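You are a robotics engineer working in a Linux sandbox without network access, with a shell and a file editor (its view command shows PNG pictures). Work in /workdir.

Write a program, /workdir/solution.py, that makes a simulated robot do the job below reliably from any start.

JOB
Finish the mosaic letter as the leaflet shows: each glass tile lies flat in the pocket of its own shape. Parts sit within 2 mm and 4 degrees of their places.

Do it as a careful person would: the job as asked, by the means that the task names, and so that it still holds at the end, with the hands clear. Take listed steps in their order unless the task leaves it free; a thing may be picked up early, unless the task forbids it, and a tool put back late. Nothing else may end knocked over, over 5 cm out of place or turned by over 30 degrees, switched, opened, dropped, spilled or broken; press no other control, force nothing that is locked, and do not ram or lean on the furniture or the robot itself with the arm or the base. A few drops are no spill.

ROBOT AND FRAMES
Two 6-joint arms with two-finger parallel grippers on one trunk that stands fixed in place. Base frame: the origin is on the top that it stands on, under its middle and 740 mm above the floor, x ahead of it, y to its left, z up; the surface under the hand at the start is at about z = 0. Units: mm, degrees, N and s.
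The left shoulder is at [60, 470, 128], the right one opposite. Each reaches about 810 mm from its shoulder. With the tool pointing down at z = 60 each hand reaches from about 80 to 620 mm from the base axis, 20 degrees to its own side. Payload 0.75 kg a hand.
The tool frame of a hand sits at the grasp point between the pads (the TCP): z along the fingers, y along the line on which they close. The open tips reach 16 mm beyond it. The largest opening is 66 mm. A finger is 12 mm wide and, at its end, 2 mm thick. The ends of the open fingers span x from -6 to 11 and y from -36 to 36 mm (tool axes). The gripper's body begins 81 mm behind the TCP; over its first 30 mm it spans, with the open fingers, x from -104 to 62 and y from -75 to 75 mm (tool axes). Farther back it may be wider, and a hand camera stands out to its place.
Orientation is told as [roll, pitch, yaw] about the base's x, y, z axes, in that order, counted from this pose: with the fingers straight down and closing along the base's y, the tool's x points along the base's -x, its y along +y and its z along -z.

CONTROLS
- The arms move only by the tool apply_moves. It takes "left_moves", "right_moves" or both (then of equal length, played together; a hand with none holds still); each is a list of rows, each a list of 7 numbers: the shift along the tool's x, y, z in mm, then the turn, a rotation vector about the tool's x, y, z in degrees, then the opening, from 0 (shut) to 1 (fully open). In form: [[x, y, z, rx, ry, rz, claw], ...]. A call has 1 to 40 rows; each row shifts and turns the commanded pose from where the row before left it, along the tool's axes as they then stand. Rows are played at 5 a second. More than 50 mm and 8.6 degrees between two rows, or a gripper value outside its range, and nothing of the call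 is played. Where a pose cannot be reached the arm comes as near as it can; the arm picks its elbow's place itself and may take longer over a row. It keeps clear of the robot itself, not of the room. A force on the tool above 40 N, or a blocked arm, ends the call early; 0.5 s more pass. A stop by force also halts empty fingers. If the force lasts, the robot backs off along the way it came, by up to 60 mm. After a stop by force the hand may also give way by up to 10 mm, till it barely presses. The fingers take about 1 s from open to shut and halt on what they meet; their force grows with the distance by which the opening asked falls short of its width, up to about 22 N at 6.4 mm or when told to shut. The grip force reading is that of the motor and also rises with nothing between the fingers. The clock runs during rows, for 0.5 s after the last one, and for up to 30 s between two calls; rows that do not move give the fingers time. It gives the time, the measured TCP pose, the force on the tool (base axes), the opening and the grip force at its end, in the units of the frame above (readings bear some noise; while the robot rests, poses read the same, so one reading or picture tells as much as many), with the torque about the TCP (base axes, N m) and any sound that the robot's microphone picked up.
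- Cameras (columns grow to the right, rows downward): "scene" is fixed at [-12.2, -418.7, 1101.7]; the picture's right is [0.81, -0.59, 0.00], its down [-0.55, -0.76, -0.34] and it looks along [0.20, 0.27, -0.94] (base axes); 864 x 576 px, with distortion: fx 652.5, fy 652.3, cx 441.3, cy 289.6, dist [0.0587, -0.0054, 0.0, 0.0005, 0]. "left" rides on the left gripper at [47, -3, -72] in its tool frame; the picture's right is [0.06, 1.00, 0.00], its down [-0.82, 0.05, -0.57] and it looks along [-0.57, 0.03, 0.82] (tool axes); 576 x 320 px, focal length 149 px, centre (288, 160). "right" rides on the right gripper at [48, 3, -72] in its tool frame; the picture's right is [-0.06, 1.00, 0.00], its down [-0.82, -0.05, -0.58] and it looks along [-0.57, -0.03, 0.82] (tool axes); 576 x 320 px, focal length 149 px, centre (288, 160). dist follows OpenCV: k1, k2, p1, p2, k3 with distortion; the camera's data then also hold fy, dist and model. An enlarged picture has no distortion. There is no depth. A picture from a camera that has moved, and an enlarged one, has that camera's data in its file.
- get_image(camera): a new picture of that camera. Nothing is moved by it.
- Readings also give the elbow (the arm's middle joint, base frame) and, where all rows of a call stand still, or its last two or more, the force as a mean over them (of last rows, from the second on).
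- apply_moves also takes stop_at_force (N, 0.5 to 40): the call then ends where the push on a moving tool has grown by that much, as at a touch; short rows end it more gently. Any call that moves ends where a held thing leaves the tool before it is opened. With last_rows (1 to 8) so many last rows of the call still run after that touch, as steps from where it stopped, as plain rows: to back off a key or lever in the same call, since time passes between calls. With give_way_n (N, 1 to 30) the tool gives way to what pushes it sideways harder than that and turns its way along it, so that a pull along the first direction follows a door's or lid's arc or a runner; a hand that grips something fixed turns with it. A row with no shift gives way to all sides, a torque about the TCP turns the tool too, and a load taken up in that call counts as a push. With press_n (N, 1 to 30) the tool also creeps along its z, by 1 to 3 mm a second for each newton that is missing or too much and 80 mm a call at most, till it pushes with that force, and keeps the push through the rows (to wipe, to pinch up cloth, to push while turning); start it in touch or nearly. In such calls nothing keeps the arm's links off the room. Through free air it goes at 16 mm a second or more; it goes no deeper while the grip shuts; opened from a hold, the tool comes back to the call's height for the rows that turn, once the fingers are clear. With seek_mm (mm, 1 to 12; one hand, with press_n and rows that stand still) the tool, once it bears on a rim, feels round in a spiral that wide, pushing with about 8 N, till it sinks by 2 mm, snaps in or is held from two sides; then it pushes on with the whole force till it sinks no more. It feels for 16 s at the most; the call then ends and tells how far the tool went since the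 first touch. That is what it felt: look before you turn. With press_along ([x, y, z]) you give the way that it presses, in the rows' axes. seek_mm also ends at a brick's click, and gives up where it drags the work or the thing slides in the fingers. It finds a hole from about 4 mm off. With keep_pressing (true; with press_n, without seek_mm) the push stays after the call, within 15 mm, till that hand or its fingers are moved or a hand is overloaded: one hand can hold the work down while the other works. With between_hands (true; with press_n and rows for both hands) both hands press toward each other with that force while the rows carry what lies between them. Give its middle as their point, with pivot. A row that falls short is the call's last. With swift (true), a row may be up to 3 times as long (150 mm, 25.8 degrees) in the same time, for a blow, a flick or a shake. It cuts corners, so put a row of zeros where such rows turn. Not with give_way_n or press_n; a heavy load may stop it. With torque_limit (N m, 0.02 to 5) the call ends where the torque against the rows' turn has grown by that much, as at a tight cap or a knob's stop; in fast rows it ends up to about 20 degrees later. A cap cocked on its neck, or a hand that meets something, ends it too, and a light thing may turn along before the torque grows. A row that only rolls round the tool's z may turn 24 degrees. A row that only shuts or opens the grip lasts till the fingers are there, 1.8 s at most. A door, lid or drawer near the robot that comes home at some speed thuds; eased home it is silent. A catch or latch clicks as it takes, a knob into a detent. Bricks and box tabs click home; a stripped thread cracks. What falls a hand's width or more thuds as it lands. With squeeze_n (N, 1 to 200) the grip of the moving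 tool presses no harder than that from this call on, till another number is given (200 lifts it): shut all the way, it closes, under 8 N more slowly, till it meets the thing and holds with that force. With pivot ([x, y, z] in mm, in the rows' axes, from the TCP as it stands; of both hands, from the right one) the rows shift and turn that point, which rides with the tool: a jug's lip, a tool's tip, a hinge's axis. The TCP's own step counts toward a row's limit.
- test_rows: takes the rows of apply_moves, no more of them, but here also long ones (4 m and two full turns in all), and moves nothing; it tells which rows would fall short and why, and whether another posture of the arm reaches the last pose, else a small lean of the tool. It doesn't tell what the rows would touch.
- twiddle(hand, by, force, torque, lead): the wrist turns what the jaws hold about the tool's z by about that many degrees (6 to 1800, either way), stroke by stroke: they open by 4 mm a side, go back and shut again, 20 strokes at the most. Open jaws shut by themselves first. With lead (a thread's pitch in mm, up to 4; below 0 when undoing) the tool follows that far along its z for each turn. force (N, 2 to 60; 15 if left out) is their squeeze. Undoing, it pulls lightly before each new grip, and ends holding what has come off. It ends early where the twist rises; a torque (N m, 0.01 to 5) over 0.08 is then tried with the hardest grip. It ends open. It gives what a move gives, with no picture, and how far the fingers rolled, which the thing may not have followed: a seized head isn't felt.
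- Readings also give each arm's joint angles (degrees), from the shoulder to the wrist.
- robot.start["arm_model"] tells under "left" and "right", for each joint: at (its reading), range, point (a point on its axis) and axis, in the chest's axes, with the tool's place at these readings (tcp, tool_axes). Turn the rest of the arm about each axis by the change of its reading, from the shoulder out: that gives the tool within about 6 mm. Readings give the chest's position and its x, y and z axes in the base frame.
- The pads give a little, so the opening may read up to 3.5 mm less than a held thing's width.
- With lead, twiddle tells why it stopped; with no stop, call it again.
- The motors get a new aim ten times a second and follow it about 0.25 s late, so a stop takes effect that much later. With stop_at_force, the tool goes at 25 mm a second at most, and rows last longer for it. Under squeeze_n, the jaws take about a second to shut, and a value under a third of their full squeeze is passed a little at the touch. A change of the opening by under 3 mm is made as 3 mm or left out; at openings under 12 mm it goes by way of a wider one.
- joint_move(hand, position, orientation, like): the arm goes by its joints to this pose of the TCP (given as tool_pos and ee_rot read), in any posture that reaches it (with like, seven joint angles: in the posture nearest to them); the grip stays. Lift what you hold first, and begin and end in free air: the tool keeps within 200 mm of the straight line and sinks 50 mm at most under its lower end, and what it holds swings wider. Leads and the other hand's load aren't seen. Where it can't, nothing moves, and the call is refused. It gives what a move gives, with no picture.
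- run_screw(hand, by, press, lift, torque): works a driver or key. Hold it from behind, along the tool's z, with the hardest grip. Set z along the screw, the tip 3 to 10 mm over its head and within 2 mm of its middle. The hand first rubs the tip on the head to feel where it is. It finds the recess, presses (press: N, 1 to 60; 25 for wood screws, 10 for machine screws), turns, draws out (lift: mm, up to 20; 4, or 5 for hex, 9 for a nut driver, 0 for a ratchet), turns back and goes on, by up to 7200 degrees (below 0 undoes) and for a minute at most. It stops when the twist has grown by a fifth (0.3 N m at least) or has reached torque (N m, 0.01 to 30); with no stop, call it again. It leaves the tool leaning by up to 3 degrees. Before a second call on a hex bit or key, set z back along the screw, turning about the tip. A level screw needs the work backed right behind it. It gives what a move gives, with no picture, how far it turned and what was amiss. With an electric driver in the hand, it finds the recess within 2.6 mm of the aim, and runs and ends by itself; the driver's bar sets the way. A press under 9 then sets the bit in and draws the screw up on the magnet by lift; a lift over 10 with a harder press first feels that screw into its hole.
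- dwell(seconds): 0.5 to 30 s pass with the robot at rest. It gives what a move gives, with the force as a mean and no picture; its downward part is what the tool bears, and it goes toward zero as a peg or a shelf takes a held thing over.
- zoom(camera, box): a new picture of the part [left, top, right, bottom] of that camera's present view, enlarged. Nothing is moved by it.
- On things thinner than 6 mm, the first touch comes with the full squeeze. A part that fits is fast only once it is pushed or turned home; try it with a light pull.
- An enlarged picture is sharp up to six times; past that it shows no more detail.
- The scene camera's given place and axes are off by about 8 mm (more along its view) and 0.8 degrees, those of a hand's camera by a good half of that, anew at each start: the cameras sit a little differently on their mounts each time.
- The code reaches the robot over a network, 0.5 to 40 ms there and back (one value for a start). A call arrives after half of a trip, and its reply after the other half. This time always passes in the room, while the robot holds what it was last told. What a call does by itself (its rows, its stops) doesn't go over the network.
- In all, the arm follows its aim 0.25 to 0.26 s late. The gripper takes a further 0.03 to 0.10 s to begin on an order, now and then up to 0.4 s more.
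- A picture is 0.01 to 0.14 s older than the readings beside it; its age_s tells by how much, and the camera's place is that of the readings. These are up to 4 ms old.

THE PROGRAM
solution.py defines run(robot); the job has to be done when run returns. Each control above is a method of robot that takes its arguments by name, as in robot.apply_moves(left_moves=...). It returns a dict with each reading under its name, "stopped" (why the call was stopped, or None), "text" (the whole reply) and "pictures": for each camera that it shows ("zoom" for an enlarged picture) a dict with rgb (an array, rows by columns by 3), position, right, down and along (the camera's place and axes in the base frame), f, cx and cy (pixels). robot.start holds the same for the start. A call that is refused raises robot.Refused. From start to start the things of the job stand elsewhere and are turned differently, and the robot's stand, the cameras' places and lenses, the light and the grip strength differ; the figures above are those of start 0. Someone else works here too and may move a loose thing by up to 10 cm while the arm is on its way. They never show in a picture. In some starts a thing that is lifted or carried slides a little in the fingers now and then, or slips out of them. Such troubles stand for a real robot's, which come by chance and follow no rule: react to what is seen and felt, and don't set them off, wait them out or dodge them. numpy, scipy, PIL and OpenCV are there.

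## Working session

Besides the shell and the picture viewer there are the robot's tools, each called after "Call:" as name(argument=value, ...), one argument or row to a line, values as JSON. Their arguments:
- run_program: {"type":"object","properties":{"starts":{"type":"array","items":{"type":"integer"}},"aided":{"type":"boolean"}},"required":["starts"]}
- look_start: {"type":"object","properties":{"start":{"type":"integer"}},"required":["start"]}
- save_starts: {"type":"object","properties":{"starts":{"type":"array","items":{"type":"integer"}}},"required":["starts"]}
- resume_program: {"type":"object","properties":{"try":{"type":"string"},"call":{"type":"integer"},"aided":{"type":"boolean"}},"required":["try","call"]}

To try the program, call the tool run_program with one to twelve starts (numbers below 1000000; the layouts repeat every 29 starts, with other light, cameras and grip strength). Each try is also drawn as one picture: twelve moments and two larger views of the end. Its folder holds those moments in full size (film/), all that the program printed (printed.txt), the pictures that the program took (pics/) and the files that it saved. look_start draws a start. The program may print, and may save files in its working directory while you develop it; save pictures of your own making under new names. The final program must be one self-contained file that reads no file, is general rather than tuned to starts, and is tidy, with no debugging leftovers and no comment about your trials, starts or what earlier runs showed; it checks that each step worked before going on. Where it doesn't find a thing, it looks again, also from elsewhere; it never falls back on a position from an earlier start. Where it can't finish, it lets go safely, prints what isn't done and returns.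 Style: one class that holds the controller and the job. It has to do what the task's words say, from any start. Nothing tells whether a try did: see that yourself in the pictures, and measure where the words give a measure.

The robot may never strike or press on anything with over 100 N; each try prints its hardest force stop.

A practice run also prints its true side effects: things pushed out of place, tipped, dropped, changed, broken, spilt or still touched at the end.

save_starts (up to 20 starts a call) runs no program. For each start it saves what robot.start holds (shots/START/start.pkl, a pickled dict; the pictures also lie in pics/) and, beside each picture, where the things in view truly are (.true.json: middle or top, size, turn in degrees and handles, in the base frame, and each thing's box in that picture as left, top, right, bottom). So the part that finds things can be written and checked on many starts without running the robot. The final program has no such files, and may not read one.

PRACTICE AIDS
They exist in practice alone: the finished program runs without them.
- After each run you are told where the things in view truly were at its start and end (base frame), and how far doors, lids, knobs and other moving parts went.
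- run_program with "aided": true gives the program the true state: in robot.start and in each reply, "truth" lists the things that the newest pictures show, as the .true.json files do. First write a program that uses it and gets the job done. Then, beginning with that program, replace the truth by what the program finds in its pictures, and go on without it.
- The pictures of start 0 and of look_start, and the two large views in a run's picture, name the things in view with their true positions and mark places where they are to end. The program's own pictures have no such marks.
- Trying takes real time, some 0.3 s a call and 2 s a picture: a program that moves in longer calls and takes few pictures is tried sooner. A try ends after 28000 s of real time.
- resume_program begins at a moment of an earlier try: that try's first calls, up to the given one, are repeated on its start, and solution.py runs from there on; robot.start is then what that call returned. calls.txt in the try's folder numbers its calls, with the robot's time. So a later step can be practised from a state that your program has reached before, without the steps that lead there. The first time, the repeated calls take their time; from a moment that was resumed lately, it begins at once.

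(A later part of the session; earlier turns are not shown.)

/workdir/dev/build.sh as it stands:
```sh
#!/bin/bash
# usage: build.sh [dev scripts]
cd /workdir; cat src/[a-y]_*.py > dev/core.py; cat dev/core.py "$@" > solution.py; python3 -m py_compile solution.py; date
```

```bash
cd /workdir && cat src/c_move.py
```

```text
    # -------------------------------------------------------------- kinematics

    def make_arm(self, name):
        start = self.robot.start
        model = start["arm_model"][name]
        chest = rigid(start["chest position"], axes=np.array(start["chest axes"]).T)
        used = [i for i, axis in enumerate(model["axis"]) if any(axis)]
        lens = self.make_view(start["pictures"][name])
        arm = SimpleNamespace(
            name=name, used=used, zero=np.radians(model["at"])[used], limits=np.radians(model["range"])[used],
            points=moved(chest, np.array(model["point"])[used]),
            axes=unit(np.array(model["axis"])[used] @ chest[:3, :3].T),
            tool=chest @ rigid(model["tcp"], axes=np.array(model["tool_axes"]).T),
            lens=lens, base=np.eye(4), errors=np.zeros(6), tip=rigid(FINGERTIPS),
            sightings=[], lead=FRICTION_LEAD.copy(), aim=None, gap=FULL_OPENING, load=None, parked=False)
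        arm.mount = inverse(self.read_tool(arm) @ arm.tip) @ lens.pose
        return arm

    def read_tool(self, arm):
        turn = Rotation.from_euler("xyz", self.reading[arm.name + "_ee_rot"], degrees=True).as_matrix()
        return rigid(self.reading[arm.name + "_tool_pos"], axes=turn @ TOOL_DOWN)

    def opening(self, arm):
        return self.reading[arm.name + "_opening"]

    @staticmethod
    def chain(arm, joints, base=None, tip=None):
        """The pose of the arm's end at these joint angles, and its Jacobian."""
        pose, axes, points = np.eye(4) if base is None else base, [], []
        for axis, point, angle in zip(arm.axes, arm.points, joints - arm.zero):
            axes.append(pose[:3, :3] @ axis)
            points.append(moved(pose, point))
            link = rigid(rotvec=axis * angle)
            link[:3, 3] = point - link[:3, :3] @ point
            pose = pose @ link
        pose = pose @ arm.tool if tip is None else pose @ arm.tool @ tip
        return pose, np.vstack([np.cross(axes, pose[:3, 3] - points).T, np.transpose(axes)])

    def forward(self, arm, joints):
        """The calibrated grip pose at these joint readings, and its Jacobian."""
        return self.chain(arm, joints + arm.errors, arm.base, arm.tip)

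    def joints(self, arm):
        """The joint readings, made finer by the reading of the tool's pose."""
        joints = np.radians(self.reading[arm.name + "_joint angles"])[arm.used]
        pose, jacobian = self.chain(arm, joints)
        weights = np.r_[[10.0] * 3, [10 / DEG] * 3]
        system = np.vstack([jacobian * weights[:, None], np.eye(6) * 10 / DEG])
        misses = np.r_[offset(self.read_tool(arm), pose) * weights, np.zeros(6)]
        return joints + np.linalg.lstsq(system, misses, rcond=None)[0]

    def grip_pose(self, arm):
        return self.forward(arm, self.joints(arm))[0]

    def shoulder(self, arm):
        return moved(arm.base, arm.points[1])

    def solve(self, arm, goal, near=None):
        """Joint readings that put the grip at goal, elbow up and short of every limit and the wall; else None."""
        if near is None:
            wrist = moved(goal @ inverse(arm.tip) @ inverse(arm.tool), arm.points[4]) - self.shoulder(arm)
            links = np.linalg.norm(np.diff(arm.points[[1, 2, 4]], axis=0), axis=1)
            if not 0.2 < np.linalg.norm(wrist) / links.sum() < 0.997:
                return None
            bearing = np.arctan2(wrist[1], wrist[0])
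            roll = wrapped(yaw_of(goal) + np.pi - bearing)
            near = np.array([bearing * arm.axes[0, 2], 0.2, 1.5, 0.0, 1.4, roll * -arm.axes[0, 2]])
        joints = near.copy()
        for _ in range(25):
            pose, jacobian = self.forward(arm, joints)
            step = np.linalg.lstsq(jacobian, offset(goal, pose), rcond=None)[0]
            joints += step * min(1.0, 0.4 / max(np.abs(step).max(), 1e-9))
            if np.abs(step).max() < 1e-4:
                free = (joints > arm.limits[:, 0] + 3 * DEG) & (joints < arm.limits[:, 1] - 3 * DEG)
                bent = joints[2] > min(22 * DEG, near[2] - 2 * DEG)
                return joints if free.all() and bent and self.elbow_room(arm, joints) > 4 else None
        return None

    # --------------------------------------------------------------- obstacles

    def low_distance(self, points, tiles=True, without=None):
        """How far points lie from the blank, its jig and the tiles."""
        local = moved(inverse(self.blank), points)
        radius = np.hypot(np.minimum(local[..., 0] - BEND_X, 0), local[..., 1])
        aside = np.maximum(np.maximum(BEND_INNER - radius, radius - BEND_OUTER), local[..., 0] - TIPS_X)
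        gaps = [corner_distance(aside, local[..., 2] - RIM_HEIGHT)]
        gaps += [prism_distance(local, rectangle(*block), JIG_HEIGHT) for block in JIG_BLOCKS]
        if tiles:
            gaps += [prism_distance(moved(inverse(pose), points), self.shapes[k], TILE_HEIGHT)
                     for k, pose in self.tile_poses().items() if k != without]
        return np.min(gaps, axis=0)

    def leaflet_distance(self, points):
        local = moved(inverse(self.leaflet), points)
        section = np.array([(0, 0), (LEAFLET_DEPTH, 0), (LEAFLET_DEPTH, LEAFLET_TOP[1]), LEAFLET_TOP], float)
        return prism_distance(np.stack([local[..., 0], local[..., 2], np.abs(local[..., 1])], axis=-1),
                              section, LEAFLET_WIDTH / 2)

    def tall_distance(self, points):
        """How far points lie from the wall, the supplies and the leaflet, less what its place may be off by."""
        x, y, z = np.moveaxis(moved(inverse(self.blank), points), -1, 0)
        supplies = prism_distance(np.stack([x, np.abs(y), z], axis=-1), rectangle(*SUPPLIES), SUPPLIES_HEIGHT)
        return np.min([WALL_Y - y, supplies, self.leaflet_distance(points) - 7], axis=0)

    def elbow_room(self, arm, joints):
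        """How far the top of the upper arm, which leans back as the hand draws in, stays from the wall."""
        if self.blank is None:
            return np.inf
        waist, pitch = (joints + arm.errors)[:2]
        length, width, thickness = UPPER_ARM
        aside = length * np.sin(pitch) * np.sin(waist * arm.axes[0, 2]) + width * abs(np.cos(waist)) + thickness
        return WALL_Y - moved(inverse(self.blank), self.shoulder(arm))[1] - aside

    def robot_distance(self, points):
        """How far points lie from the mast and the arms' feet."""
        gaps = [np.linalg.norm(points - ball[:3], axis=-1) - ball[3] for ball in MAST]
        gaps += [corner_distance(np.linalg.norm(points[..., :2] - self.shoulder(arm)[:2], axis=-1) - radius,
                                 points[..., 2] - height) for arm in self.arms for radius, height in ARM_FOOT]
        return np.min(gaps, axis=0)

    def clearance(self, grips, gap, without=None, load=None):
        """The room round the gripper and its load, with the fingers gap apart, at each of these grip poses.

        The columns give the room to the low things and the table, to the tall things and to the robot.
        """
        balls = [GRIPPER_BODY]
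        for side in (1, -1):
            corners = finger_corners(gap, side, (0, 7, 15, 28, 45)).reshape(-1, 2, 2, 3)
            balls.append(np.pad(np.vstack([corners.reshape(-1, 3), *corners.mean(axis=1)]), ((0, 0), (0, 1))))
        if load:
            edge = np.vstack([outline(self.shapes[load.tile], z, 8.0, 0.0)[:, 0] for z in (0.0, TILE_HEIGHT)])
            balls.append(np.pad(moved(load.pose, edge), ((0, 0), (0, 1))))
        balls = np.vstack(balls)
        points = np.array([moved(grip, balls[:, :3]) for grip in grips])
        low = np.minimum(self.low_distance(points, without=without), points[..., 2] + 3)
        return (np.array([low, self.tall_distance(points), self.robot_distance(points)]) - balls[:, 3]).min(axis=2).T

    # ------------------------------------------------------------------ motion

    def rows(self, arm, aims):
        """The rows that lead from the present aim through these joint aims."""
        rows, last = [], self.chain(arm, arm.aim)[0]
        for aim in aims:
            pose = self.chain(arm, aim)[0]
            step = untwist(inverse(last) @ pose)
            parts = int(max(np.linalg.norm(step[:3]) / 49, np.linalg.norm(step[3:]) / (8.5 * DEG))) + 1
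            rows += [row(twist(step * i / parts), twist(step * (i + 1) / parts), arm.gap / FULL_OPENING)
                     for i in range(parts)]
            last = pose
        return rows

    def play(self, arm, aims):
        """Move through joint aims; after a stop the robot aims at about where it is."""
        rows, arm.parked = self.rows(arm, aims), False
        for first in range(0, len(rows), 40):
            self.reading = self.robot.apply_moves(**{arm.name + "_moves": rows[first:first + 40]})
            if self.reading["stopped"]:
                arm.aim = self.joints(arm) + arm.lead.mean(axis=0)
                raise Trouble(f"the {arm.name} arm {self.reading['stopped']}")
        arm.aim = aims[-1]

    def jump(self, arm, joints):
        """Go to joint angles by the robot's own move, which also makes its aim known exactly."""
        tool = self.chain(arm, joints)[0]
        like = np.zeros(7)
        like[arm.used] = np.degrees(joints)
        turn = Rotation.from_matrix(tool[:3, :3] @ TOOL_DOWN).as_euler("xyz", degrees=True)
        self.reading = self.robot.joint_move(hand=arm.name, position=tool[:3, 3].tolist(),
                                             orientation=turn.tolist(), like=like.tolist())
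        arm.aim = joints

    def set_gap(self, arm, gap):
        arm.gap = float(np.clip(gap, 0, FULL_OPENING))
        self.play(arm, [arm.aim])

    def follow(self, arm, path):
        """Follow a path of joint angles, each aim leading its joint by what friction holds back."""
        before = self.joints(arm)
        lead, ways, aims = arm.aim - before, np.zeros(6, int), []
        for last, joints in itertools.pairwise([before, *path]):
            moving = np.abs(joints - last) > 0.002 * DEG
            ways[moving] = np.sign(joints - last)[moving]
            lead = np.where(moving, np.where(ways > 0, *arm.lead[::-1]), lead)
            aims.append(joints + lead)
        self.play(arm, aims)

    def waypoints(self, arm, corners, pace):
        """Evenly timed joint angles along straight pieces in joint space, easing in and out."""
        lengths = []
        for a, b in itertools.pairwise(corners):
            speed = self.forward(arm, (a + b) / 2)[1] @ (b - a)
            lengths.append(max(np.linalg.norm(speed[:3]) / pace, np.linalg.norm(speed[3:]) / (7.5 * DEG), 0.01))
        marks = np.r_[0, np.cumsum(lengths)]
        speeds = np.convolve(np.ones(int(marks[-1]) + 1), (0.4, 0.35, 0.25))
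        spots = np.cumsum(speeds) / speeds.sum() * marks[-1]
        return np.array([np.interp(spots, marks, column) for column in np.transpose(corners)]).T

    def detour(self, arm, joints, height, radii):
        """Joint angles that lead from these up to a height, and then to within two distances from the shoulder."""
        pose = self.forward(arm, joints)[0]
        above = raised(pose, max(0.0, height - pose[2, 3]))
        outward = (pose[:3, 3] - self.shoulder(arm)) * (1, 1, 0)
        radius = np.linalg.norm(outward)
        aside = rigid(unit(outward) * (np.clip(radius, *radii) - radius)) @ above
        return [joints] + [via for via in (self.solve(arm, above, joints), self.solve(arm, aside, joints))
                           if via is not None]

    def route(self, arm, end):
        """The lowest path with room to spare to these joint angles, else the one with the most room, else None."""
        start = self.joints(arm)
        gripper = max(arm.gap, self.opening(arm)), arm.load.tile if arm.load else None, arm.load
        ends = np.array([self.forward(arm, joints)[0] for joints in (start, end)])
        at_ends, least_elbow = self.clearance(ends, *gripper) - 2, min(4, self.elbow_room(arm, start) - 1)
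        best, best_spare = None, -np.inf
        for radii, height in itertools.product(((0, np.inf), (0, 560), (0, 400), (320, 400), (0, 280)),
                                               (0, 45, 70, 90, 120, 180)):
            corners = self.detour(arm, start, height, radii) + self.detour(arm, end, height, radii)[::-1]
            path = self.waypoints(arm, corners, 40)
            fine = np.vstack([path, (path[1:] + path[:-1]) / 2])
            grips = np.array([self.forward(arm, joints)[0] for joints in fine])
            room = self.clearance(grips, *gripper)
            if (room < np.minimum((9, 15, 25), at_ends.min(axis=0))).any() \
                    or min(self.elbow_room(arm, joints) for joints in fine) < least_elbow:
                continue
            away = np.linalg.norm(grips[:, None, :2, 3] - ends[:, :2, 3], axis=-1)
            spare = (room[:, 0] - np.minimum(19, (at_ends[:, 0] + 0.5 * away).min(axis=1))).min()
            if spare >= 0:
                return path
            if spare > best_spare + 1:
                best, best_spare = path, spare
        return best

    def travel(self, arm, goal):
        """Bring the grip to goal through free air, with the other arm out of the way."""
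        self.park(self.other(arm))
        end = self.solve(arm, goal)
        path = None if end is None else self.route(arm, end)
        if path is None:
            raise Trouble(f"no clear way for the {arm.name} arm")
        self.follow(arm, path)
        if np.linalg.norm(offset(goal, self.grip_pose(arm))[:3]) > 25:
            raise Trouble(f"the {arm.name} arm did not get where it was sent")

    def other(self, arm):
        return self.arms[arm is self.arms[0]]

    def park_pose(self, arm, yaw):
        return hand_pose(PARK[0], PARK[1] * np.sign(arm.points[1, 1]), PARK[2], yaw)

    def park(self, arm):
        if not arm.parked:
            end = self.solve(arm, self.park_pose(arm, 0.0))
            end[5] = np.clip(self.joints(arm)[5], -100 * DEG, 100 * DEG)
            path = self.route(arm, end)
            if path is None:
                raise Trouble(f"no clear way to park the {arm.name} arm")
            self.follow(arm, path)
            arm.parked = True

    def shift(self, arm, goal):
        """A short, slow move of the grip."""
        start = self.joints(arm)
        end = self.solve(arm, goal, start)
        if end is None:
            raise Trouble(f"out of the {arm.name} arm's reach")
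        self.follow(arm, self.waypoints(arm, [start, end], 16))

    def rise(self, arm, height):
        """Draw the hand straight up by this much, or as far as the arm reaches."""
        for share in (1.0, 0.7, 0.5, 0.3):
            goal = raised(self.grip_pose(arm), height * share)
            if self.solve(arm, goal) is not None:
                self.shift(arm, goal)
                return

    def steer(self, arm, goal, tolerance, tries=6):
        """Nudge the grip to goal within tolerance (sideways, up, tilt, yaw); tells whether it got there.

        Each joint sticks and jumps a little, so only those are moved that are likely to do good, and the
        tolerance widens to its double with the tries.
        An error in height counts as lying along the shoulder's swing, which the way down will take.
        """
        sideways, up, tilt, yaw = tolerance
        for attempt in itertools.count():
            joints = self.joints(arm)
            pose, jacobian = self.forward(arm, joints)
            weights = np.eye(6)
            weights[:2, 2] = -jacobian[:2, 1] / jacobian[2, 1]
            weights /= np.array([sideways, sideways, up, tilt, tilt, yaw])[:, None]
            error, effects = weights @ offset(goal, pose), weights @ jacobian
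            arrived = max(np.hypot(*error[:2]), np.abs(error[2:]).max()) < 1 + (attempt / tries) ** 2
            if arrived or attempt == tries:
                return arrived
            options = []
            for chosen in map(np.array, itertools.product((False, True), repeat=6)):
                change = np.zeros(6)
                change[chosen] = np.linalg.lstsq(effects[:, chosen], error, rcond=None)[0]
                scatter = np.square(effects[:, chosen] * JOINT_SCATTER[chosen]).sum()
                options.append((np.square(error - effects @ change).sum() + scatter, change))
            change = min(options[1:], key=lambda option: option[0])[1]
            self.nudge(arm, joints, change)

    def nudge(self, arm, joints, change):
        """Turn some joints a little while the others rest, and learn how far aims must lead."""
        ways = (change > 0).astype(int)
        lead = np.where(change == 0, self.resting_lead(arm, joints), arm.lead[ways, range(6)])
        self.play(arm, [joints + lead + change * share for share in (0.5, 1.0)])
        after = self.joints(arm)
        for j in np.flatnonzero(change):
            short = (joints[j] + change[j] - after[j]) * np.sign(change[j])
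            arm.lead[ways[j], j] += 0.6 * np.clip(short, -1.0 * DEG, 0.4 * DEG) * np.sign(change[j])

    @staticmethod
    def resting_lead(arm, joints):
        """Leads as near to the present ones as lie well within what friction holds."""
        middle, play = arm.lead.mean(axis=0), 0.25 * np.abs(arm.lead[1] - arm.lead[0])
        return np.clip(arm.aim - joints, middle - play, middle + play)

    # ------------------------------------------------------------- calibration

    def calibrate_mount(self, arm):
        """Find where the hand camera truly sits by the outline of the fingers, half and fully open."""
        sights = []
        for gap in (FULL_OPENING / 2, FULL_OPENING):
            self.set_gap(arm, gap)
            view = self.look(arm, moved(self.grip_pose(arm), [(0, -55, -15), (0, 55, -15), (0, 0, 5)]))
            view.pose, edges = arm.mount, finger_edges(self.opening(arm))
            sights.append((view, self.contrast(view, "finger", None), self.hidden(view, [], 0),
                           lambda _, edges=edges: edges))
        shifts = np.array(list(itertools.product(np.arange(-11, 11.1, 0.8), repeat=3)))
        scores = 0
        for view, _, _, edges in sights:
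            image, edge = np.log(view.image.mean(axis=2) + 15), edges(None)
            inner, outer = (sample(image, pixels(view, edge[:, 0] + by * edge[:, 2] + shifts[:, None]))
                            for by in (-1.0, 1.0))
            scores = scores + np.clip(np.nan_to_num(outer - inner), -0.6, 0.6).mean(axis=1)
        found = self.fit(sights, rigid(shifts[scores.argmax()]), "finger", (4, 4, 4, 0.005, 0.005, 0.005),
                         (1.5, 1.0, 0.6, 0.4))
        if found.support > 0.6:
            arm.mount = inverse(found.pose) @ arm.mount
        return found.support > 0.6

    def fit_arm(self, arm):
        """Fit the arm's foot, joint offsets and fingertips to where its camera has seen the blank."""
        foot = rigid(arm.points[1] * (1, 1, 0))
        spread = np.r_[40, 40, 3, np.radians([0.4, 0.4, 3]), np.radians([0.1, 1.5, 1.5, 3, 2, 2]),
                       1.5, 1.5, 1.5, np.radians([0.6, 0.6, 0.6])]

        def misses(scaled):
            values = scaled * spread
            arm.base, arm.errors = foot @ twist(values[:6]) @ inverse(foot), values[6:12]
            arm.tip = rigid(FINGERTIPS) @ twist(values[12:])
            return np.concatenate([scaled] + [offset(self.blank @ grip, self.forward(arm, joints)[0])
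                                              / np.repeat((0.5, 0.15 * DEG), 3) for joints, grip in arm.sightings])

        return misses(least_squares(misses, np.zeros(18), loss="soft_l1", f_scale=3.0, max_nfev=30).x)[18:]

    def sight_blank(self, arm):
        """Look at the blank from where the hand is, and add what is seen to the arm's calibration."""
        first = not arm.sightings
        view = self.look(arm, self.blank_corners(self.blank, 90 if first else 20))
        guesses = [self.blank]
        if first:
            area = self.blank[:2, 3] - 110, self.blank[:2, 3] + 110
            guesses = [flat_pose(x, y, 0, yaw) for _, x, y, yaw, _ in
                       self.match_outlines(view, area, [self.rough_rim()], RIM_HEIGHT, RIM_HEIGHT, 3)]
        for guess in guesses * 2:
            spread, pivot = ((4, 4, 7, 0.05, 0.05, 0.03), guess) if first else ((4, 4, 4, 0.03, 0.03, 0.03), view.pose)
            pose = self.scan_blank(view, guess, spread, pivot)
            found = self.fit_blank(view, pose, (20, 20, 20, 0.1, 0.1, 0.1), (2.0, 1.5, 1.0, 0.7, 0.5))
            if found.support > 0.6 and found.matched.sum() > 200:
                arm.sightings.append((self.joints(arm), inverse(found.pose) @ self.grip_pose(arm)))
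                self.fit_arm(arm)
                return True
        return False

    def calibrate(self, arm):
        """Calibrate an arm by looking at the blank from several sides."""
        for short, aside, height, turn in CALIBRATION_VIEWS:
            toward = self.blank[:2, 3] - self.shoulder(arm)[:2]
            radius = min(np.linalg.norm(toward) - short, 620 - 0.9 * height)
            bearing = np.arctan2(toward[1], toward[0]) + aside / radius
            x, y = self.shoulder(arm)[:2] + radius * np.array([np.cos(bearing), np.sin(bearing)])
            goal = hand_pose(x, y, height, bearing + turn * DEG)
            if self.solve(arm, goal) is not None and self.clearance([goal], arm.gap).min() > 25:
                self.travel(arm, goal)
                self.sight_blank(arm)
            if len(arm.sightings) >= 5:
                break
        self.anchor()
        return len(arm.sightings) >= 3

    def anchor(self):
        """Move the map so that the calibrated arms stand where the robot's model has them."""
        arms = [arm for arm in self.arms if arm.sightings]
        if not arms:
            return
        seen, told = np.array([self.shoulder(arm) for arm in arms]), np.array([arm.points[1] for arm in arms])
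        yaw = wrapped(np.arctan2(*(told[0] - told[-1])[1::-1]) - np.arctan2(*(seen[0] - seen[-1])[1::-1]))
        change = flat_pose(*told.mean(axis=0)[:2], 0, yaw) @ rigid((*-seen.mean(axis=0)[:2], 0))
        self.blank, self.leaflet, self.scene.pose = (change @ p for p in (self.blank, self.leaflet, self.scene.pose))
        for arm in arms:
            arm.base = change @ arm.base
```

```bash
cd /workdir && cat src/d_plan.py
```

```text
    # ---------------------------------------------------------------- planning

    def rests(self, k):
        """How a tile can rest on the table, as (stages from face up, pose): face up, on a side, or face down."""
        shape, rests = self.shapes[k], [(0, np.eye(4))]
        for a, b, normal in zip(shape, np.roll(shape, -1, axis=0), side_normals(shape)):
            if min(-a @ unit(b - a), b @ unit(b - a)) > 7:
                rests.append((1, rigid((0, 0, a @ normal), np.cross((*normal, 0), (0, 0, -90 * DEG)))))
        return rests + [(2, rigid((0, 0, TILE_HEIGHT), (np.pi, 0, 0)))]

    def grasps(self, k):
        """Ways to hold a tile by two opposite sides, from either face.

        pose is the grip's in the tile's frame; stage and rest tell how the hand can best set the tile down.
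        """
        shape, normals, rests = self.shapes[k], side_normals(self.shapes[k]), self.rests(k)
        grasps = []
        for sides in map(list, itertools.permutations(range(len(shape)), 2)):
            skew = np.arccos(np.clip(-normals[sides[0]] @ normals[sides[1]], -1, 1))
            across = unit(normals[sides[0]] - normals[sides[1]])
            along = np.array([across[1], -across[0]])
            spans = np.sort([shape[sides] @ along, np.roll(shape, -1, axis=0)[sides] @ along], axis=0)
            low, high = spans[0].max(), spans[1].min()
            if skew > 25 * DEG or high - low < 6:
                continue
            margin = min(6.0, (high - low) / 2)
            spot = np.clip(0, low + margin, high - margin) * along
            faces = (normals[sides] * (shape[sides] - spot)).sum(axis=1) / (normals[sides] @ across)
            width, cost = faces[0] - faces[1], (skew / (9 * DEG)) ** 2 + 0.05 * np.linalg.norm(spot)
            for over, lean in itertools.product((0, np.pi), np.arange(-4, 5) * 12 * DEG) if width < 57 else ():
                height = TILE_HEIGHT / 2 + np.cos(over) * (GRIP_HEIGHT + 3 * abs(np.sin(lean)) - TILE_HEIGHT / 2)
                pose = hand_pose(*(spot + faces.mean() * across), height, np.arctan2(along[1], along[0])) \
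                    @ rigid(rotvec=(0, over + lean, 0))
                stage, rest = min(rests, key=lambda rest: rest[0] + 3 * (lean_of(rest[1] @ pose) > MOST_LEAN))
                grasps.append(SimpleNamespace(pose=pose, width=width, cost=cost, stage=stage, rest=rest))
        return grasps

    def strain(self, arm, grip, hover):
        """A cost for holding the grip at this pose and above it; infinite out of reach."""
        joints = self.solve(arm, grip) if lean_of(grip) < MOST_LEAN + 5 * DEG else None
        above = None if joints is None else self.solve(arm, raised(grip, hover), joints)
        if above is None:
            return np.inf
        elbow, roll = min(joints[2], above[2]) / DEG, abs(joints[5]) / DEG
        return (lean_of(grip) / (14 * DEG)) ** 2 + max(0, 48 - elbow) / 15 + max(0, 30 - elbow) + max(0, roll - 160) / 3

    def table_cost(self, arm, k, pose, grasp):
        """A cost for taking a tile from this pose, or leaving it there; infinite if that cannot be done."""
        grip = pose @ grasp.pose
        cost = grasp.cost + self.strain(arm, grip, HOVER)
        if cost == np.inf:
            return cost
        room = self.clearance([grip, raised(grip, HOVER)], grasp.width + 7, without=k).min(axis=0)
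        return cost + (np.maximum((9, 12, 25) - room, 0) / (3, 4, 10)).sum() if room.min() > 0.5 else np.inf

    def laying_costs(self, k):
        """The arms and grasps that can lay a tile, as (cost, arm, grasp)."""
        seat = self.blank @ self.seats[k]
        onward = unit((self.seats[min(k + 1, len(POCKETS) - 1)] - self.seats[max(k - 1, 0)])[:3, 3])
        options = []
        for arm, grasp in itertools.product(self.arms, self.grasps(k)):
            grip = seat @ grasp.pose
            cost = grasp.cost + self.strain(arm, grip, HOVER) + 0.7 * (1 - grasp.pose[:3, 0] @ onward)
            if cost < 9 and self.clearance([raised(grip, 2)], grasp.width + 5, without=k).min() > 0.8:
                options.append((cost, arm, grasp))
        return sorted(options, key=lambda option: option[0])

    def allowed(self, arm, grip):
        """Whether the robot, which keeps clear of itself, would let the arm come down to this pose and a bit nearer."""
        joints = self.solve(arm, grip)
        believed = self.chain(arm, joints, tip=arm.tip)[0]
        if self.clearance([believed], FULL_OPENING)[0, 2] > 40 and joints[2] < 138 * DEG:
            return True
        self.park(self.other(arm))
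        nearest = min([part - grip[:2, 3] for part in (MAST[0, :2], *(self.shoulder(a)[:2] for a in self.arms))],
                      key=np.linalg.norm)
        nearer = [self.solve(arm, rigid((*6 * unit(nearest), z)) @ grip, joints) for z in (HOVER, -2)]
        path = self.route(arm, self.solve(arm, raised(grip, HOVER), joints))
        if path is None or any(joints is None for joints in nearer):
            return False
        aims = [arm.aim, *path[::-1 - len(path) // 35][::-1], *nearer]
        rows = [row(self.chain(arm, a)[0], self.chain(arm, b)[0], 1.0) for a, b in itertools.pairwise(aims)]
        return "every row is in reach" in self.robot.test_rows(**{arm.name + "_moves": rows})["text"]

    def room(self, k, points):
        """The room round these points for handling a tile there."""
        return np.min([self.low_distance(points, without=k), self.tall_distance(points) - 25,
                       self.robot_distance(points) - 35], axis=0)

    def free_spots(self, k, pose):
        """Places with room for a tile, now at pose, and for fingers round it, as (cost, place), the better first."""
        (x0, y0), (x1, y1) = WORK_AREA
        spots = at_height(list(itertools.product(np.arange(40, x1 - 100, 15), np.arange(y0 + 150, y1 - 150, 15))), 3)
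        room = self.room(k, spots) - np.linalg.norm(self.shapes[k], axis=1).max()
        detour = sum(np.linalg.norm(spots - end[:3, 3], axis=1) for end in (pose, self.blank @ self.seats[k]))
        costs = detour / 250 + np.maximum(22 - room, 0) / 6
        return [(costs[i], spots[i, :2]) for i in np.argsort(costs) if room[i] > 4]

    def relay(self, k, pose, arm, grasp):
        """The best pose to set a tile, now at pose, down in, so that the next grasp gets it further; else None."""
        if grasp.stage:
            onward = [(hold.cost, arm, hold) for hold in self.grasps(k)
                      if hold.stage < grasp.stage and lean_of(grasp.rest @ hold.pose) < MOST_LEAN]
            onward.sort(key=lambda option: option[0])
        else:
            onward = self.laying_costs(k)
        options = []
        for spot_cost, spot in self.free_spots(k, pose):
            reach = {other.name: np.linalg.norm(spot - self.shoulder(other)[:2]) for other in self.arms}
            takers = [option for option in onward if reach[option[1].name] < 585 and option[0] < onward[0][0] + 2]
            if reach[arm.name] > 640 or not takers:
                continue
            for yaw in np.arange(12) * 30 * DEG:
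                lying = flat_pose(*spot, 0, yaw_of(pose) + yaw) @ grasp.rest
                cost = spot_cost + abs(wrapped(yaw)) / 5 + self.table_cost(arm, k, lying, grasp) + self.whim(k)
                for onward_cost, taker, hold in takers[:2] if cost < np.inf else ():
                    total = cost + onward_cost + self.table_cost(taker, k, lying, hold)
                    options += [(total, lying)] if total < np.inf else []
            if len(options) > 250:
                break
        for _, lying in sorted(options, key=lambda option: option[0])[:12]:
            if self.allowed(arm, lying @ grasp.pose):
                return lying
        return None

    def whim(self, k):
        """A random cost that grows with the turns spent on a tile, so that a failing way is not tried for ever."""
        return max(0, self.turns[k] - 2) * 1.5 * self.random.random()

    def plan(self, k):
        """How to go on with a tile: an arm, its grasp and where to set the tile down (None: in its pocket).

        A tile that does not lie level is always set down first, so that it is then held squarely.
        """
        pose = self.loose[k]
        options = [(cost + self.table_cost(arm, k, pose, grasp) + self.whim(k), arm, grasp, True)
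                   for cost, arm, grasp in self.laying_costs(k) if tilt_of(pose) < 2 * DEG]
        options += [(self.table_cost(arm, k, pose, grasp) + (12 if self.turns[k] > 1 else 4)
                     + 25 * grasp.stage + self.whim(k), arm, grasp, False)
                    for arm in self.arms for grasp in self.grasps(k)]
        for cost, arm, grasp, direct in sorted(options, key=lambda option: option[0]):
            if cost < np.inf and self.allowed(arm, pose @ grasp.pose):
                spot = None if direct else self.relay(k, pose, arm, grasp)
                if direct or spot is not None:
                    return arm, grasp, spot
        return None

    def attitudes(self, place):
        """Arms, and poses at a place for a hand that points down or leans in the arm's plane; the plainest first."""
        arms = sorted(self.arms, key=lambda arm: np.linalg.norm(place - self.shoulder(arm)) + 100 * arm.parked)
        for lean, arm, turn in itertools.product((0, -15, 15, -30, 30, -45), arms, (0, 60, -60, 120, -120, 180)):
            bearing = np.arctan2(*(place - self.shoulder(arm))[1::-1])
            yield arm, flat_pose(*place, bearing) @ rigid(rotvec=(0, lean * DEG, 0)) @ hand_pose(0, 0, 0, turn * DEG)

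    def viewpoints(self, place, distance):
        """Arms and free poses from which their cameras see a place well from about this far."""
        for arm, attitude in self.attitudes(place):
            grip = attitude @ rigid(-arm.mount[:3, 3] - distance * LINE_OF_SIGHT)
            joints = self.solve(arm, grip)
            if joints is not None and -30 * DEG < joints[0] < 105 * DEG and joints[2] < 130 * DEG \
                    and (self.clearance([grip], FULL_OPENING) > (18, 25, 35)).all() \
                    and self.route(arm, joints) is not None:
                yield arm, grip

    def plan_drag(self, k):
        """An arm, where its shut fingers press on a hemmed-in tile, and the shift that gives it the most room."""
        pose = self.loose[k]
        edge = moved(pose, outline(self.shapes[k], 3.0, 8.0, 0.0)[:, 0])
        shifts = [45 * np.array([np.cos(way), np.sin(way), 0]) for way in np.arange(16) * 22.5 * DEG]
        gains = [sum(min(self.room(k, edge + share * shift).min(), 25) for share in (0.15, 0.3, 0.6, 1.0))
                 - 0.1 * np.linalg.norm(pose[:3, 3] + shift - self.blank[:3, 3]) + 5 * self.whim(k) for shift in shifts]
        for index in np.argsort(gains)[:-6:-1]:
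            for arm, press in self.attitudes(middle_of(pose) + (0, 0, TILE_HEIGHT / 2)):
                ends = [press, rigid(shifts[index]) @ press]
                if all(self.strain(arm, end, HOVER) < np.inf for end in ends) \
                        and self.clearance(ends, 0.0, without=k).min() > 1 and self.allowed(arm, press):
                    return arm, press, shifts[index]
        raise Trouble(f"tile {k + 1} cannot be reached")
```

```bash
cd /workdir && cat src/e_job.py src/z_run.py; cat dev/dbg.py dev/s3.py
```

```text
    # --------------------------------------------------------------- searching

    def search(self, place, fallen=None):
        """Look with a hand camera at what lies round a place, also for a fallen tile, and enter it in the map."""
        for arm, grip in itertools.islice(self.viewpoints(np.r_[place[:2], 0], 270), 1):
            arm.gap = FULL_OPENING
            self.travel(arm, grip)
            area = place[:2] - 160, place[:2] + 160
            view = self.look(arm, at_height(rectangle(*area), 0))
            spotted = self.spot_tiles(arm, self.glimpse_tiles(view, area))
            if fallen in self.missing() and not any(k == fallen and score > 0.93 for score, k, _ in spotted):
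                self.note_tiles([sighting for sighting in spotted if sighting[1] != fallen])
                spotted += self.spot_fallen(arm, view, area, fallen)
            self.note_tiles(spotted)

    def search_round(self, place, k):
        """Look for a tile at a place, and then in a ring round it."""
        for step in ((0, 0), (80, 0), (-80, 0), (0, 80), (0, -80)):
            if k in self.missing():
                self.search(place[:2] + step, k)

    def find_tiles(self, wanted, fallen=None):
        """Get these tiles into the map: by the scene camera, then by the hands.

        These look first where a missing tile was glimpsed, then where the robot's dark parts hide the table.
        """
        for arm in self.arms:
            self.park(arm)
        glimpses = self.survey()
        grid = self.blank[:2, 3] + self.random.uniform(-25, 25, 2) + list(itertools.product(*SEARCH_GRID))
        grid = grid[self.leaflet_distance(at_height(grid, 5)) > 0]
        view, cell = self.look(None), list(itertools.product(range(-80, 81, 16), repeat=2))
        light = np.nan_to_num(sample(view.image.max(axis=2), pixels(view, at_height(grid[:, None] + cell, 0))))
        places, searched = list(grid[np.argsort(-(light < 0.6 * np.median(light)).mean(axis=1))]), []
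        while places and set(wanted) & set(self.missing()):
            hints = [pose[:2, 3] for score, k, pose in glimpses
                     if score > 0.6 and k in self.missing() and apart(pose, self.loose.values())
                     and all(np.linalg.norm(pose[:2, 3] - place) > 60 for place in searched)]
            searched.append(hints[0] if hints else places.pop(0))
            self.search(searched[-1], fallen)

    def locate(self, arm, k):
        """Look closely at a tile where the map has it, and correct the map; tells whether it lies about as mapped."""
        expected = self.loose[k]
        view = self.look(arm, self.tile_corners(k, expected, 25))
        area, floor = (expected[:2, 3] - 55, expected[:2, 3] + 55), expected[2, 3] * (expected[2, 3] > 3)
        guesses = [flat_pose(*expected[:2, 3], floor, yaw_of(expected))]
        guesses += [pose for _, _, pose in self.match_tiles(view, area, [k], floor, 3)]
        found = self.fit_tile(view, k, guesses, (5, 5, 3 if floor else 0.7, 0.002, 0.002, 0.1))
        if found.support < 0.9 or floor:
            perched = self.fit_perched(view, k, [expected, found.pose, *tumbled(middle_of(expected))])
            if perched.support > found.support + 0.08 and self.plausible(view, k, perched.pose):
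                found = perched
        if found.support < 0.72 or found.seen < 0.5 or self.colour_match(view, k, found.pose) < 0.2:
            raise Trouble(f"tile {k + 1} is not where it was")
        level = found.pose[2, 3] < 2 and tilt_of(found.pose) < 4 * DEG
        self.loose[k] = flat_pose(*found.pose[:3, 3], yaw_of(found.pose)) if level else found.pose
        shift, turn = np.linalg.norm(offset(self.loose[k], expected).reshape(2, 3), axis=1)
        return shift < 15 and turn < 10 * DEG

    # ------------------------------------------------------- picking and laying

    def check_load(self, arm, view, load, spread):
        """Measure anew how a tile sits in the fingers, where it may have slid; spread is in the grip's axes."""
        k, grip, about = load.tile, self.grip_pose(arm), inverse(load.pose)
        found = self.fit_tile(view, k, [grip @ load.pose], spread, about=about)
        if found.support < 0.88:
            slides = itertools.product((0, -4, 4, -8, 8, -12, 12), (0, 4), (0, -0.2, 0.2))
            guesses = [grip @ rigid((x, 0, z), (0, swing, 0)) @ load.pose for x, z, swing in slides]
            slid = self.fit_tile(view, k, guesses, (3, 0.5, 3, 0.005, 0.05, 0.03), about=about)
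            found = slid if slid.support > max(0.8, found.support + 0.12) else found
        if found.support < 0.62:
            raise Trouble(f"tile {k + 1} does not sit in the fingers as it should")
        load.pose = inverse(grip) @ found.pose

    def grip(self, arm, k, grasp):
        """Bring the open fingers down beside a tile and shut them; gives the tile as it is seen to be held."""
        goal = self.loose[k] @ grasp.pose
        self.shift(arm, goal)
        if not self.steer(arm, goal, (1.0, 1.0, 0.6 * DEG, 1.5 * DEG), 9) \
                and np.linalg.norm(offset(goal, self.grip_pose(arm))[:3]) > 3.5:
            raise Trouble(f"the fingers do not get down beside tile {k + 1}")
        self.set_gap(arm, 0)
        if not -5 < self.opening(arm) - grasp.width < 3.5:
            raise Trouble(f"the fingers missed tile {k + 1}")
        load = SimpleNamespace(tile=k, grasp=grasp, pose=inverse(self.grip_pose(arm)) @ self.loose[k])
        view = self.look(arm, self.tile_corners(k, self.loose[k], 8))
        self.check_load(arm, view, load, (2, 2, 0.6, 0.003, 0.003, 0.08))
        self.loose[k] = self.grip_pose(arm) @ load.pose
        return load

    def pick(self, arm, k, grasp):
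        """From above a tile: grip it, once more if the fingers sit too high or too low, and lift it."""
        self.steer(arm, raised(self.loose[k] @ grasp.pose, HOVER - 8), (1.5, 6.0, 1.0 * DEG, 2.0 * DEG), 3)
        load = self.grip(arm, k, grasp)
        if abs(inverse(load.pose)[2, 3] - grasp.pose[2, 3]) > 2.2:
            self.set_gap(arm, grasp.width + 8)
            load = self.grip(arm, k, grasp)
        arm.load = load
        del self.loose[k]
        self.rise(arm, HOVER)

    def release(self, arm):
        """Open the fingers a little and draw them up."""
        self.set_gap(arm, max(self.opening(arm), arm.gap) + 7)
        arm.load = None
        self.rise(arm, HOVER)

    def lower(self, arm, goal, beyond):
        """Swing the shoulder alone down to the height of goal and beyond; gives the height left over."""
        joints = self.joints(arm)
        pose, jacobian = self.forward(arm, joints)
        swing = np.eye(6)[1] * (goal[2, 3] - beyond - pose[2, 3]) / jacobian[2, 1]
        lead = self.resting_lead(arm, joints)
        lead[1] = arm.lead[int(swing[1] > 0), 1]
        self.play(arm, [joints + lead + swing * share for share in (0.25, 0.5, 0.75, 1.0)])
        return self.grip_pose(arm)[2, 3] - goal[2, 3]

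    def set_down(self, arm, spot):
        """Leave the held tile on the table."""
        k, load = arm.load.tile, arm.load
        self.travel(arm, raised(spot, HOVER) @ inverse(load.pose))
        with contextlib.suppress(Trouble):
            view = self.look(arm, self.tile_corners(k, self.grip_pose(arm) @ load.pose, 12))
            self.check_load(arm, view, load, CARRIED)
        goal = spot @ inverse(load.pose)
        self.shift(arm, raised(goal, 5))
        self.steer(arm, raised(goal, 4), (2.5, 2.5, 1.0 * DEG, 3 * DEG), 3)
        self.lower(arm, goal, 2.0)
        astray = offset(self.grip_pose(arm) @ load.pose, spot)
        self.loose[k] = flat_pose(*(spot[:2, 3] + astray[:2]), 0, astray[5]) @ rigid((*-spot[:2, 3], 0)) @ spot
        self.release(arm)

    def sight_seat(self, view, k):
        """A tile's seat as this picture shows it."""
        seat = self.seats[k]
        found = self.fit_blank(view, self.blank, (3, 3, 3, 0.01, 0.01, 0.02), (3.0, 2.0, 1.2, 0.8, 0.5), seat)
        if found.support < 0.6:
            found = self.fit_blank(view, self.blank, (6, 6, 6, 0.02, 0.02, 0.04), (8.0, 5.0, 3.0, 1.5, 0.8, 0.5), seat)
        return found.pose @ seat if found.support > 0.5 and found.matched.sum() > 40 else None

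    def lay(self, arm):
        """Steer the held tile into its pocket and let go; after each miss, lift it and aim anew."""
        k, load = arm.load.tile, arm.load
        self.travel(arm, raised(self.blank @ self.seats[k], TILE_HEIGHT + 8) @ inverse(load.pose))
        for aside in (0, 0, 0.6, -0.6, 0, 1.1, -1.1):
            view = self.look(arm, self.tile_corners(k, self.blank @ self.seats[k], 50))
            self.check_load(arm, view, load, CARRIED)
            view.covers.append(self.tile_corners(k, self.grip_pose(arm) @ load.pose))
            seat = self.sight_seat(view, k)
            if seat is None:
                raise Trouble(f"pocket {k + 1} is not seen")
            goal = seat @ inverse(load.pose) @ rigid((aside, 0, 0))
            if self.clearance([goal], self.opening(arm), without=k)[0, 0] < -1 or self.strain(arm, goal, 15) == np.inf:
                raise Trouble(f"tile {k + 1} has slid too far in the fingers")
            if self.grip_pose(arm)[2, 3] - goal[2, 3] > TILE_HEIGHT:
                self.steer(arm, raised(goal, TILE_HEIGHT + 5), (1.5, 4.0, 1.0 * DEG, 2.0 * DEG), 3)
            brink = self.solve(arm, raised(goal, POCKET_DEPTH - 0.5), self.joints(arm))
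            above = self.forward(arm, brink + np.eye(6)[1] * 4.0 / self.forward(arm, brink)[1][2, 1])[0]
            self.shift(arm, above)
            self.steer(arm, above, (0.35, 2.0, 1.0 * DEG, 0.6 * DEG), 10)
            if self.lower(arm, goal, 2.5) < POCKET_DEPTH - 1.8:
                self.release(arm)
                self.laid.add(k)
                return
            self.rise(arm, 6)
        raise Trouble(f"tile {k + 1} does not go into its pocket")

    def seen_seated(self, arm, k):
        """Whether the hand camera shows a tile lying flat on its pocket's floor."""
        view = self.look(arm, self.tile_corners(k, self.blank @ self.seats[k], 50))
        seat = self.sight_seat(view, k)
        seat = self.blank @ self.seats[k] if seat is None else seat
        level = self.fit_tile(view, k, [seat], (1, 1, 0.1, 0.001, 0.001, 0.01), (2.0, 1.2, 0.8, 0.5))
        found = self.fit_tile(view, k, [level.pose, raised(seat, 3)], (2, 2, 2, 0.04, 0.04, 0.04))
        if found.support < 0.8:
            found = self.fit_perched(view, k, [seat])
        if found.support < 0.8 or found.support < level.support - 0.05:
            return level.support > 0.45 and self.colour_match(view, k, seat) > 0.3
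        astray = moved(inverse(seat) @ found.pose, at_height(self.shapes[k], 0)) - at_height(self.shapes[k], 0)
        return -POCKET_DEPTH < astray[:, 2].max() < POCKET_DEPTH / 2 and np.abs(astray[:, :2]).max() < 3.5

    def verify(self, k, arm=None):
        """Make sure that a laid tile is seated, first by this arm from where it is, then from other sides."""
        if arm and self.seen_seated(arm, k):
            return
        for arm, grip in itertools.islice(self.viewpoints(moved(self.blank, self.seats[k][:3, 3]), 145), 2):
            self.travel(arm, grip)
            if self.seen_seated(arm, k):
                return
        self.laid.remove(k)
        raise Trouble(f"tile {k + 1} does not lie flat in its pocket")

    def drag(self, k):
        """Draw a tile that cannot be gripped toward more room, with the shut fingers on its top."""
        arm, press, shift = self.plan_drag(k)
        expected, arm.gap = self.loose[k], FULL_OPENING
        self.travel(arm, raised(press, HOVER))
        if self.locate(arm, k):
            press = rigid(middle_of(self.loose[k]) - middle_of(expected)) @ press
            self.set_gap(arm, 0)
            self.steer(arm, raised(press, 10), (1.5, 4.0, 2.0 * DEG, 4.0 * DEG), 3)
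            for goal in (press, rigid(shift) @ press):
                self.shift(arm, raised(goal, -min(1.5 + self.turns[k] / 2, 5)))
            self.rise(arm, HOVER)
            self.search_round(self.loose.pop(k)[:3, 3] + shift, k)

    def handle(self, k):
        """Take a tile one stage further."""
        plan = self.plan(k)
        if plan is None:
            self.drag(k)
            return
        arm, grasp, spot = plan
        arm.gap = min(grasp.width + 16, FULL_OPENING)
        self.travel(arm, raised(self.loose[k] @ grasp.pose, HOVER))
        if not self.locate(arm, k):
            return
        self.pick(arm, k, grasp)
        if spot is None:
            self.lay(arm)
            self.verify(k, arm)
        else:
            self.set_down(arm, spot)

    # ----------------------------------------------------------------- the job

    def free_hand(self, arm):
        """After a trouble: draw a hand up and, if it still holds a tile, leave that on a free spot."""
        if arm.load and self.opening(arm) < arm.load.grasp.width - 12:
            arm.load = None
        elif not arm.load:
            self.release(arm)
        self.rise(arm, 30)
        with contextlib.suppress(self.robot.Refused):
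            self.jump(arm, self.joints(arm) + arm.lead.mean(axis=0))
        if arm.load:
            spot = self.relay(arm.load.tile, self.grip_pose(arm) @ arm.load.pose, arm, arm.load.grasp)
            if spot is None:
                raise Trouble(f"there is no free spot for tile {arm.load.tile + 1}")
            self.set_down(arm, spot)

    def recover(self, k):
        """After a trouble with a tile: empty the hand at work and look anew where the tile may be."""
        for arm in [arm for arm in self.arms if not arm.parked]:
            self.free_hand(arm)
            if k not in self.laid:
                self.search_round(self.loose.pop(k, self.grip_pose(arm))[:3, 3], k)

    def lookouts(self):
        """The cameras to try in turn: the scene camera, then each hand's from over the middle of the table."""
        yield None
        for arm in self.arms:
            side, parked = np.sign(arm.points[1, 1]), arm.aim
            self.jump(arm, self.solve(arm, hand_pose(170, 260 * side, 260, -45 * DEG * side)))
            try:
                yield arm
            finally:
                self.jump(arm, parked)
        yield None

    def prepare(self):
        """Move the arms out of the view, find the blank and the leaflet, and calibrate both arms."""
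        for arm in self.arms:
            self.jump(arm, self.solve(arm, self.park_pose(arm, 0)))
            arm.parked = True
        for thing, find in (("blank", self.find_blank), ("leaflet", self.find_leaflet)):
            with contextlib.closing(self.lookouts()) as cameras:
                if not any(map(find, cameras)):
                    raise Trouble(f"the {thing} is not found")
        for arm in self.arms:
            for yaw in (60, -60, 120, -120):
                if self.calibrate_mount(arm):
                    break
                self.travel(arm, self.park_pose(arm, yaw * DEG))
            if not self.calibrate(arm) and not self.calibrate(arm):
                raise Trouble(f"the {arm.name} hand's camera does not find the blank")

    def work(self):
        """Lay the tiles in their order, then look each one over again; after a trouble, recover and go on."""
        unchecked, shaken = list(range(len(POCKETS))), False
        while unchecked:
            k = (self.unlaid() + unchecked)[0]
            self.turns[k] += 1
            if self.turns[k] > MOST_TURNS:
                raise Trouble(f"tile {k + 1} could not be laid")
            try:
                if shaken:
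                    self.recover(k)
                    shaken = False
                if k in self.laid:
                    self.verify(k)
                    unchecked.remove(k)
                    continue
                if k not in self.loose:
                    self.find_tiles(*((self.unlaid(), None) if self.turns[k] == 1 else ([k], k)))
                if k in self.loose:
                    self.handle(k)
            except (Trouble, self.robot.Refused) as trouble:
                print(f"{trouble}; looking again")
                shaken = True

    def run(self):
        """Do the job, leave the hands empty and clear, and tell what is not done."""
        try:
            self.prepare()
            self.work()
        except (Trouble, self.robot.Refused) as trouble:
            print(f"Giving up: {trouble}.")
        for arm in self.arms if self.leaflet is not None else ():
            with contextlib.suppress(Trouble, self.robot.Refused):
                if self.unlaid() and not arm.parked:
                    self.free_hand(arm)
                self.park(arm)
        left_over = ", ".join(f"{k + 1} ({COLOURS[k]})" for k in self.unlaid())
        print(f"Not done: these tiles are not in their pockets: {left_over}." if left_over
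              else "All twelve tiles lie flat in their pockets.")


def run(robot):
    Mosaic(robot).run()


import pickle, time, traceback
def mm(v,n=1): return '['+' '.join('%.*f'%(n,x) for x in v)+']'
def six(v): return mm(np.r_[v[:3],np.degrees(v[3:6])])
class Dev(Mosaic):
    def __init__(self,robot):
        super().__init__(robot); self.log=[]; self.n=0; self.t0=time.time(); self.f=open('log.txt','w')
    def say(self,*a): print('%4.0f'%self.reading['time'],*a,file=self.f,flush=True)
    def dump(self): pickle.dump(self.log,open('log.pkl','wb')); pickle.dump([{k:v for k,v in vars(a).items() if k!='lens'} for a in self.arms],open('arms.pkl','wb'))
    def look(self,arm,points=None):
        v=super().look(arm,points); v.n=self.n; self.n+=1
        self.log.append(dict(ev='look',n=v.n,cam=arm.name if arm else 'scene',pose=v.pose,covers=list(v.covers),blank=self.blank,leaflet=self.leaflet,loose=dict(self.loose),laid=set(self.laid),
            grip=self.grip_pose(arm) if arm else None,opening=self.opening(arm) if arm else None,load=(arm.load.tile,arm.load.pose) if arm and arm.load else None))
        return v
    quiet=0
    def note(self,v,kind,start,r,edges):
        if self.quiet and (self.quiet>1 or not kind.startswith('perched')): return
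        self.log.append(dict(ev='fit',n=getattr(v,'n',-1),kind=kind,start=start,pose=r.pose,m=int(r.support*100),v=100,edges=edges))
        if self.quiet: return
        self.say('   fit #%d'%getattr(v,'n',-1),kind,'s%.2f n%d'%(r.support,r.matched.sum()),'z %.1f tilt %.1f'%(r.pose[2,3],tilt_of(r.pose)/DEG),'d',six(untwist(inverse(start)@r.pose)))
    def fit(self,sights,pose,kind,*a,**k):
        r=super().fit(sights,pose,kind,*a,**k)
        if kind in('pocket','finger'): self.note(sights[0][0],kind,pose,r,sights[0][3](r.pose))
        return r
    def fit_tile(self,v,k,pose,*a,**kw):
        r=super().fit_tile(v,k,pose,*a,**kw); e=self.tile_edges(k,v,r.pose); self.note(v,COLOURS[k],pose[0],r,e[np.abs(e[:,2]).sum(1)>0]); self.last=r; return r
    def fit_perched(self,v,k,pose):
        self.quiet+=1; r=super().fit_perched(v,k,pose); self.quiet-=1
        e=self.tile_edges(k,v,r.pose); self.note(v,'perched '+COLOURS[k],pose[0],r,e[np.abs(e[:,2]).sum(1)>0]); self.last=r; return r
    def spots(self,tag,f,*a):
        self.quiet+=1; t=time.time(); n=self.n; r=f(*a); self.quiet-=1
        o=['%d:%.2f(%.0f,%.0f%s)'%(k,s,*p[:2,3],',%.0f,t%.0f'%(p[2,3],tilt_of(p)/DEG) if tag=='FALLEN' else '') for s,k,p in r if s>.6 or tag=='FALLEN']
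        if o: self.say('  spot #%d-%d'%(n-(tag=='glimpse'),self.n-1),tag,*o,'%.0fs'%(time.time()-t))
        return r
    def glimpse_tiles(self,*a): return self.spots('glimpse',super().glimpse_tiles,*a)
    def spot_tiles(self,*a): return self.spots('close',super().spot_tiles,*a)
    def spot_fallen(self,*a): return self.spots('FALLEN',super().spot_fallen,*a)
    def search(self,p,*a): self.say('  search',mm(p[:2],0)); super().search(p,*a)
    def route(self,arm,end):
        t=time.time(); r=super().route(arm,end)
        if r is not None and arm.load:
            G=[self.forward(arm,q)[0] for q in r]; c=self.clearance(G,self.opening(arm),arm.load.tile,arm.load)[:,0]; self.say('   route n%d zmax %.0f mid-room %.0f %.1fs'%(len(r),max(g[2,3] for g in G),c[3:-3].min() if len(r)>6 else -1,time.time()-t))
        return r
    def play(self,arm,aims):
        q0=self.joints(arm)
        try: super().play(arm,aims)
        finally: self.log.append(dict(ev='play',arm=arm.name,q0=q0,aims=np.array(aims),q=self.joints(arm),lead=arm.lead.copy(),gap=arm.gap,force=self.reading[arm.name+'_ft_force'],t=self.reading['time']))
    nn=0
    def nudge(self,arm,joints,change):
        super().nudge(arm,joints,change); self.nn+=1
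        self.log.append(dict(ev='nudge',arm=arm.name,q0=joints,change=change,q=self.joints(arm)))
    def steer(self,arm,goal,*a,**k):
        e0=offset(goal,self.grip_pose(arm)); self.nn=0; r=super().steer(arm,goal,*a,**k)
        self.say('   steer',six(e0),'->',self.nn,r,six(offset(goal,self.grip_pose(arm))) if self.nn else ''); return r
    def lower(self,arm,goal,b):
        r=super().lower(arm,goal,b); self.say('   LOWER' if b==2.5 else '   lower',six(offset(self.grip_pose(arm),goal)),'F',self.reading[arm.name+'_ft_force']); return r
    def check_load(self,arm,v,load,*a):
        super().check_load(arm,v,load,*a)
        self.say('   load',six(untwist(load.pose@load.grasp.pose)),'open %.1f/%.1f'%(self.opening(arm),load.grasp.width))
    def sight_seat(self,*a):
        self.seat=super().sight_seat(*a); return self.seat
    def seen_seated(self,arm,k):
        r=super().seen_seated(arm,k); s=self.blank@self.seats[k] if self.seat is None else self.seat
        a=moved(inverse(s)@self.last.pose,at_height(self.shapes[k],0))-at_height(self.shapes[k],0)
        self.say('   SEATED',k,r,'s%.2f z %.1f..%.1f xy %.1f'%(self.last.support,a[:,2].min(),a[:,2].max(),np.abs(a[:,:2]).max()),'noseat' if self.seat is None else ''); return r
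    def plan(self,k):
        t=time.time(); r=super().plan(k)
        self.say('PLAN',k,COLOURS[k],mm(self.loose[k][:3,3],0),*(['NONE'] if r is None else [r[0].name,'lean %.0f'%(lean_of(self.loose[k]@r[1].pose)/DEG),'stage %d tilt %.0f cost %.1f'%(r[1].stage,tilt_of(self.loose[k])/DEG,r[1].cost),'' if r[2] is None else '-> '+mm(r[2][:2,3],0)]),'(%.0fs; real %.0f)'%(time.time()-t,time.time()-self.t0)); return r
    def plan_drag(self,k):
        r=super().plan_drag(k); self.say('DRAG',k,r[0].name,'lean %.0f'%(lean_of(r[1])/DEG),mm(r[2],0)); return r
    def find_tiles(self,w,f=None):
        self.say('FIND',w); super().find_tiles(w,f); self.say('FOUND missing',self.missing())
    def recover(self,k):
        self.say('RECOVER',k,*[mm(self.grip_pose(a)[:3,3],0) for a in self.arms if not a.parked]); super().recover(k)
    def prepare(self):
        super().prepare(); self.say('PREPARED blank',mm(self.blank[:2,3]),'leaflet',mm((self.leaflet@rigid((96.5,0,0)))[:2,3]),'%.0f'%(yaw_of(self.leaflet)/DEG))
_T=Trouble.__init__
def main(m,f=None):
    def init(self,*a): _T(self,*a); m.say('TROUBLE',*a)
    Trouble.__init__=init
    try: (f or m.run)()
    except Exception: traceback.print_exc(); m.say('CRASH',traceback.format_exc())
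    m.say('END real %.0f'%(time.time()-m.t0),m.turns); m.dump()
def run(robot): main(Dev(robot))
```

```bash
cd /workdir && bash dev/build.sh dev/dbg.py dev/s3.py
```

```text
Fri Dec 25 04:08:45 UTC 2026
```

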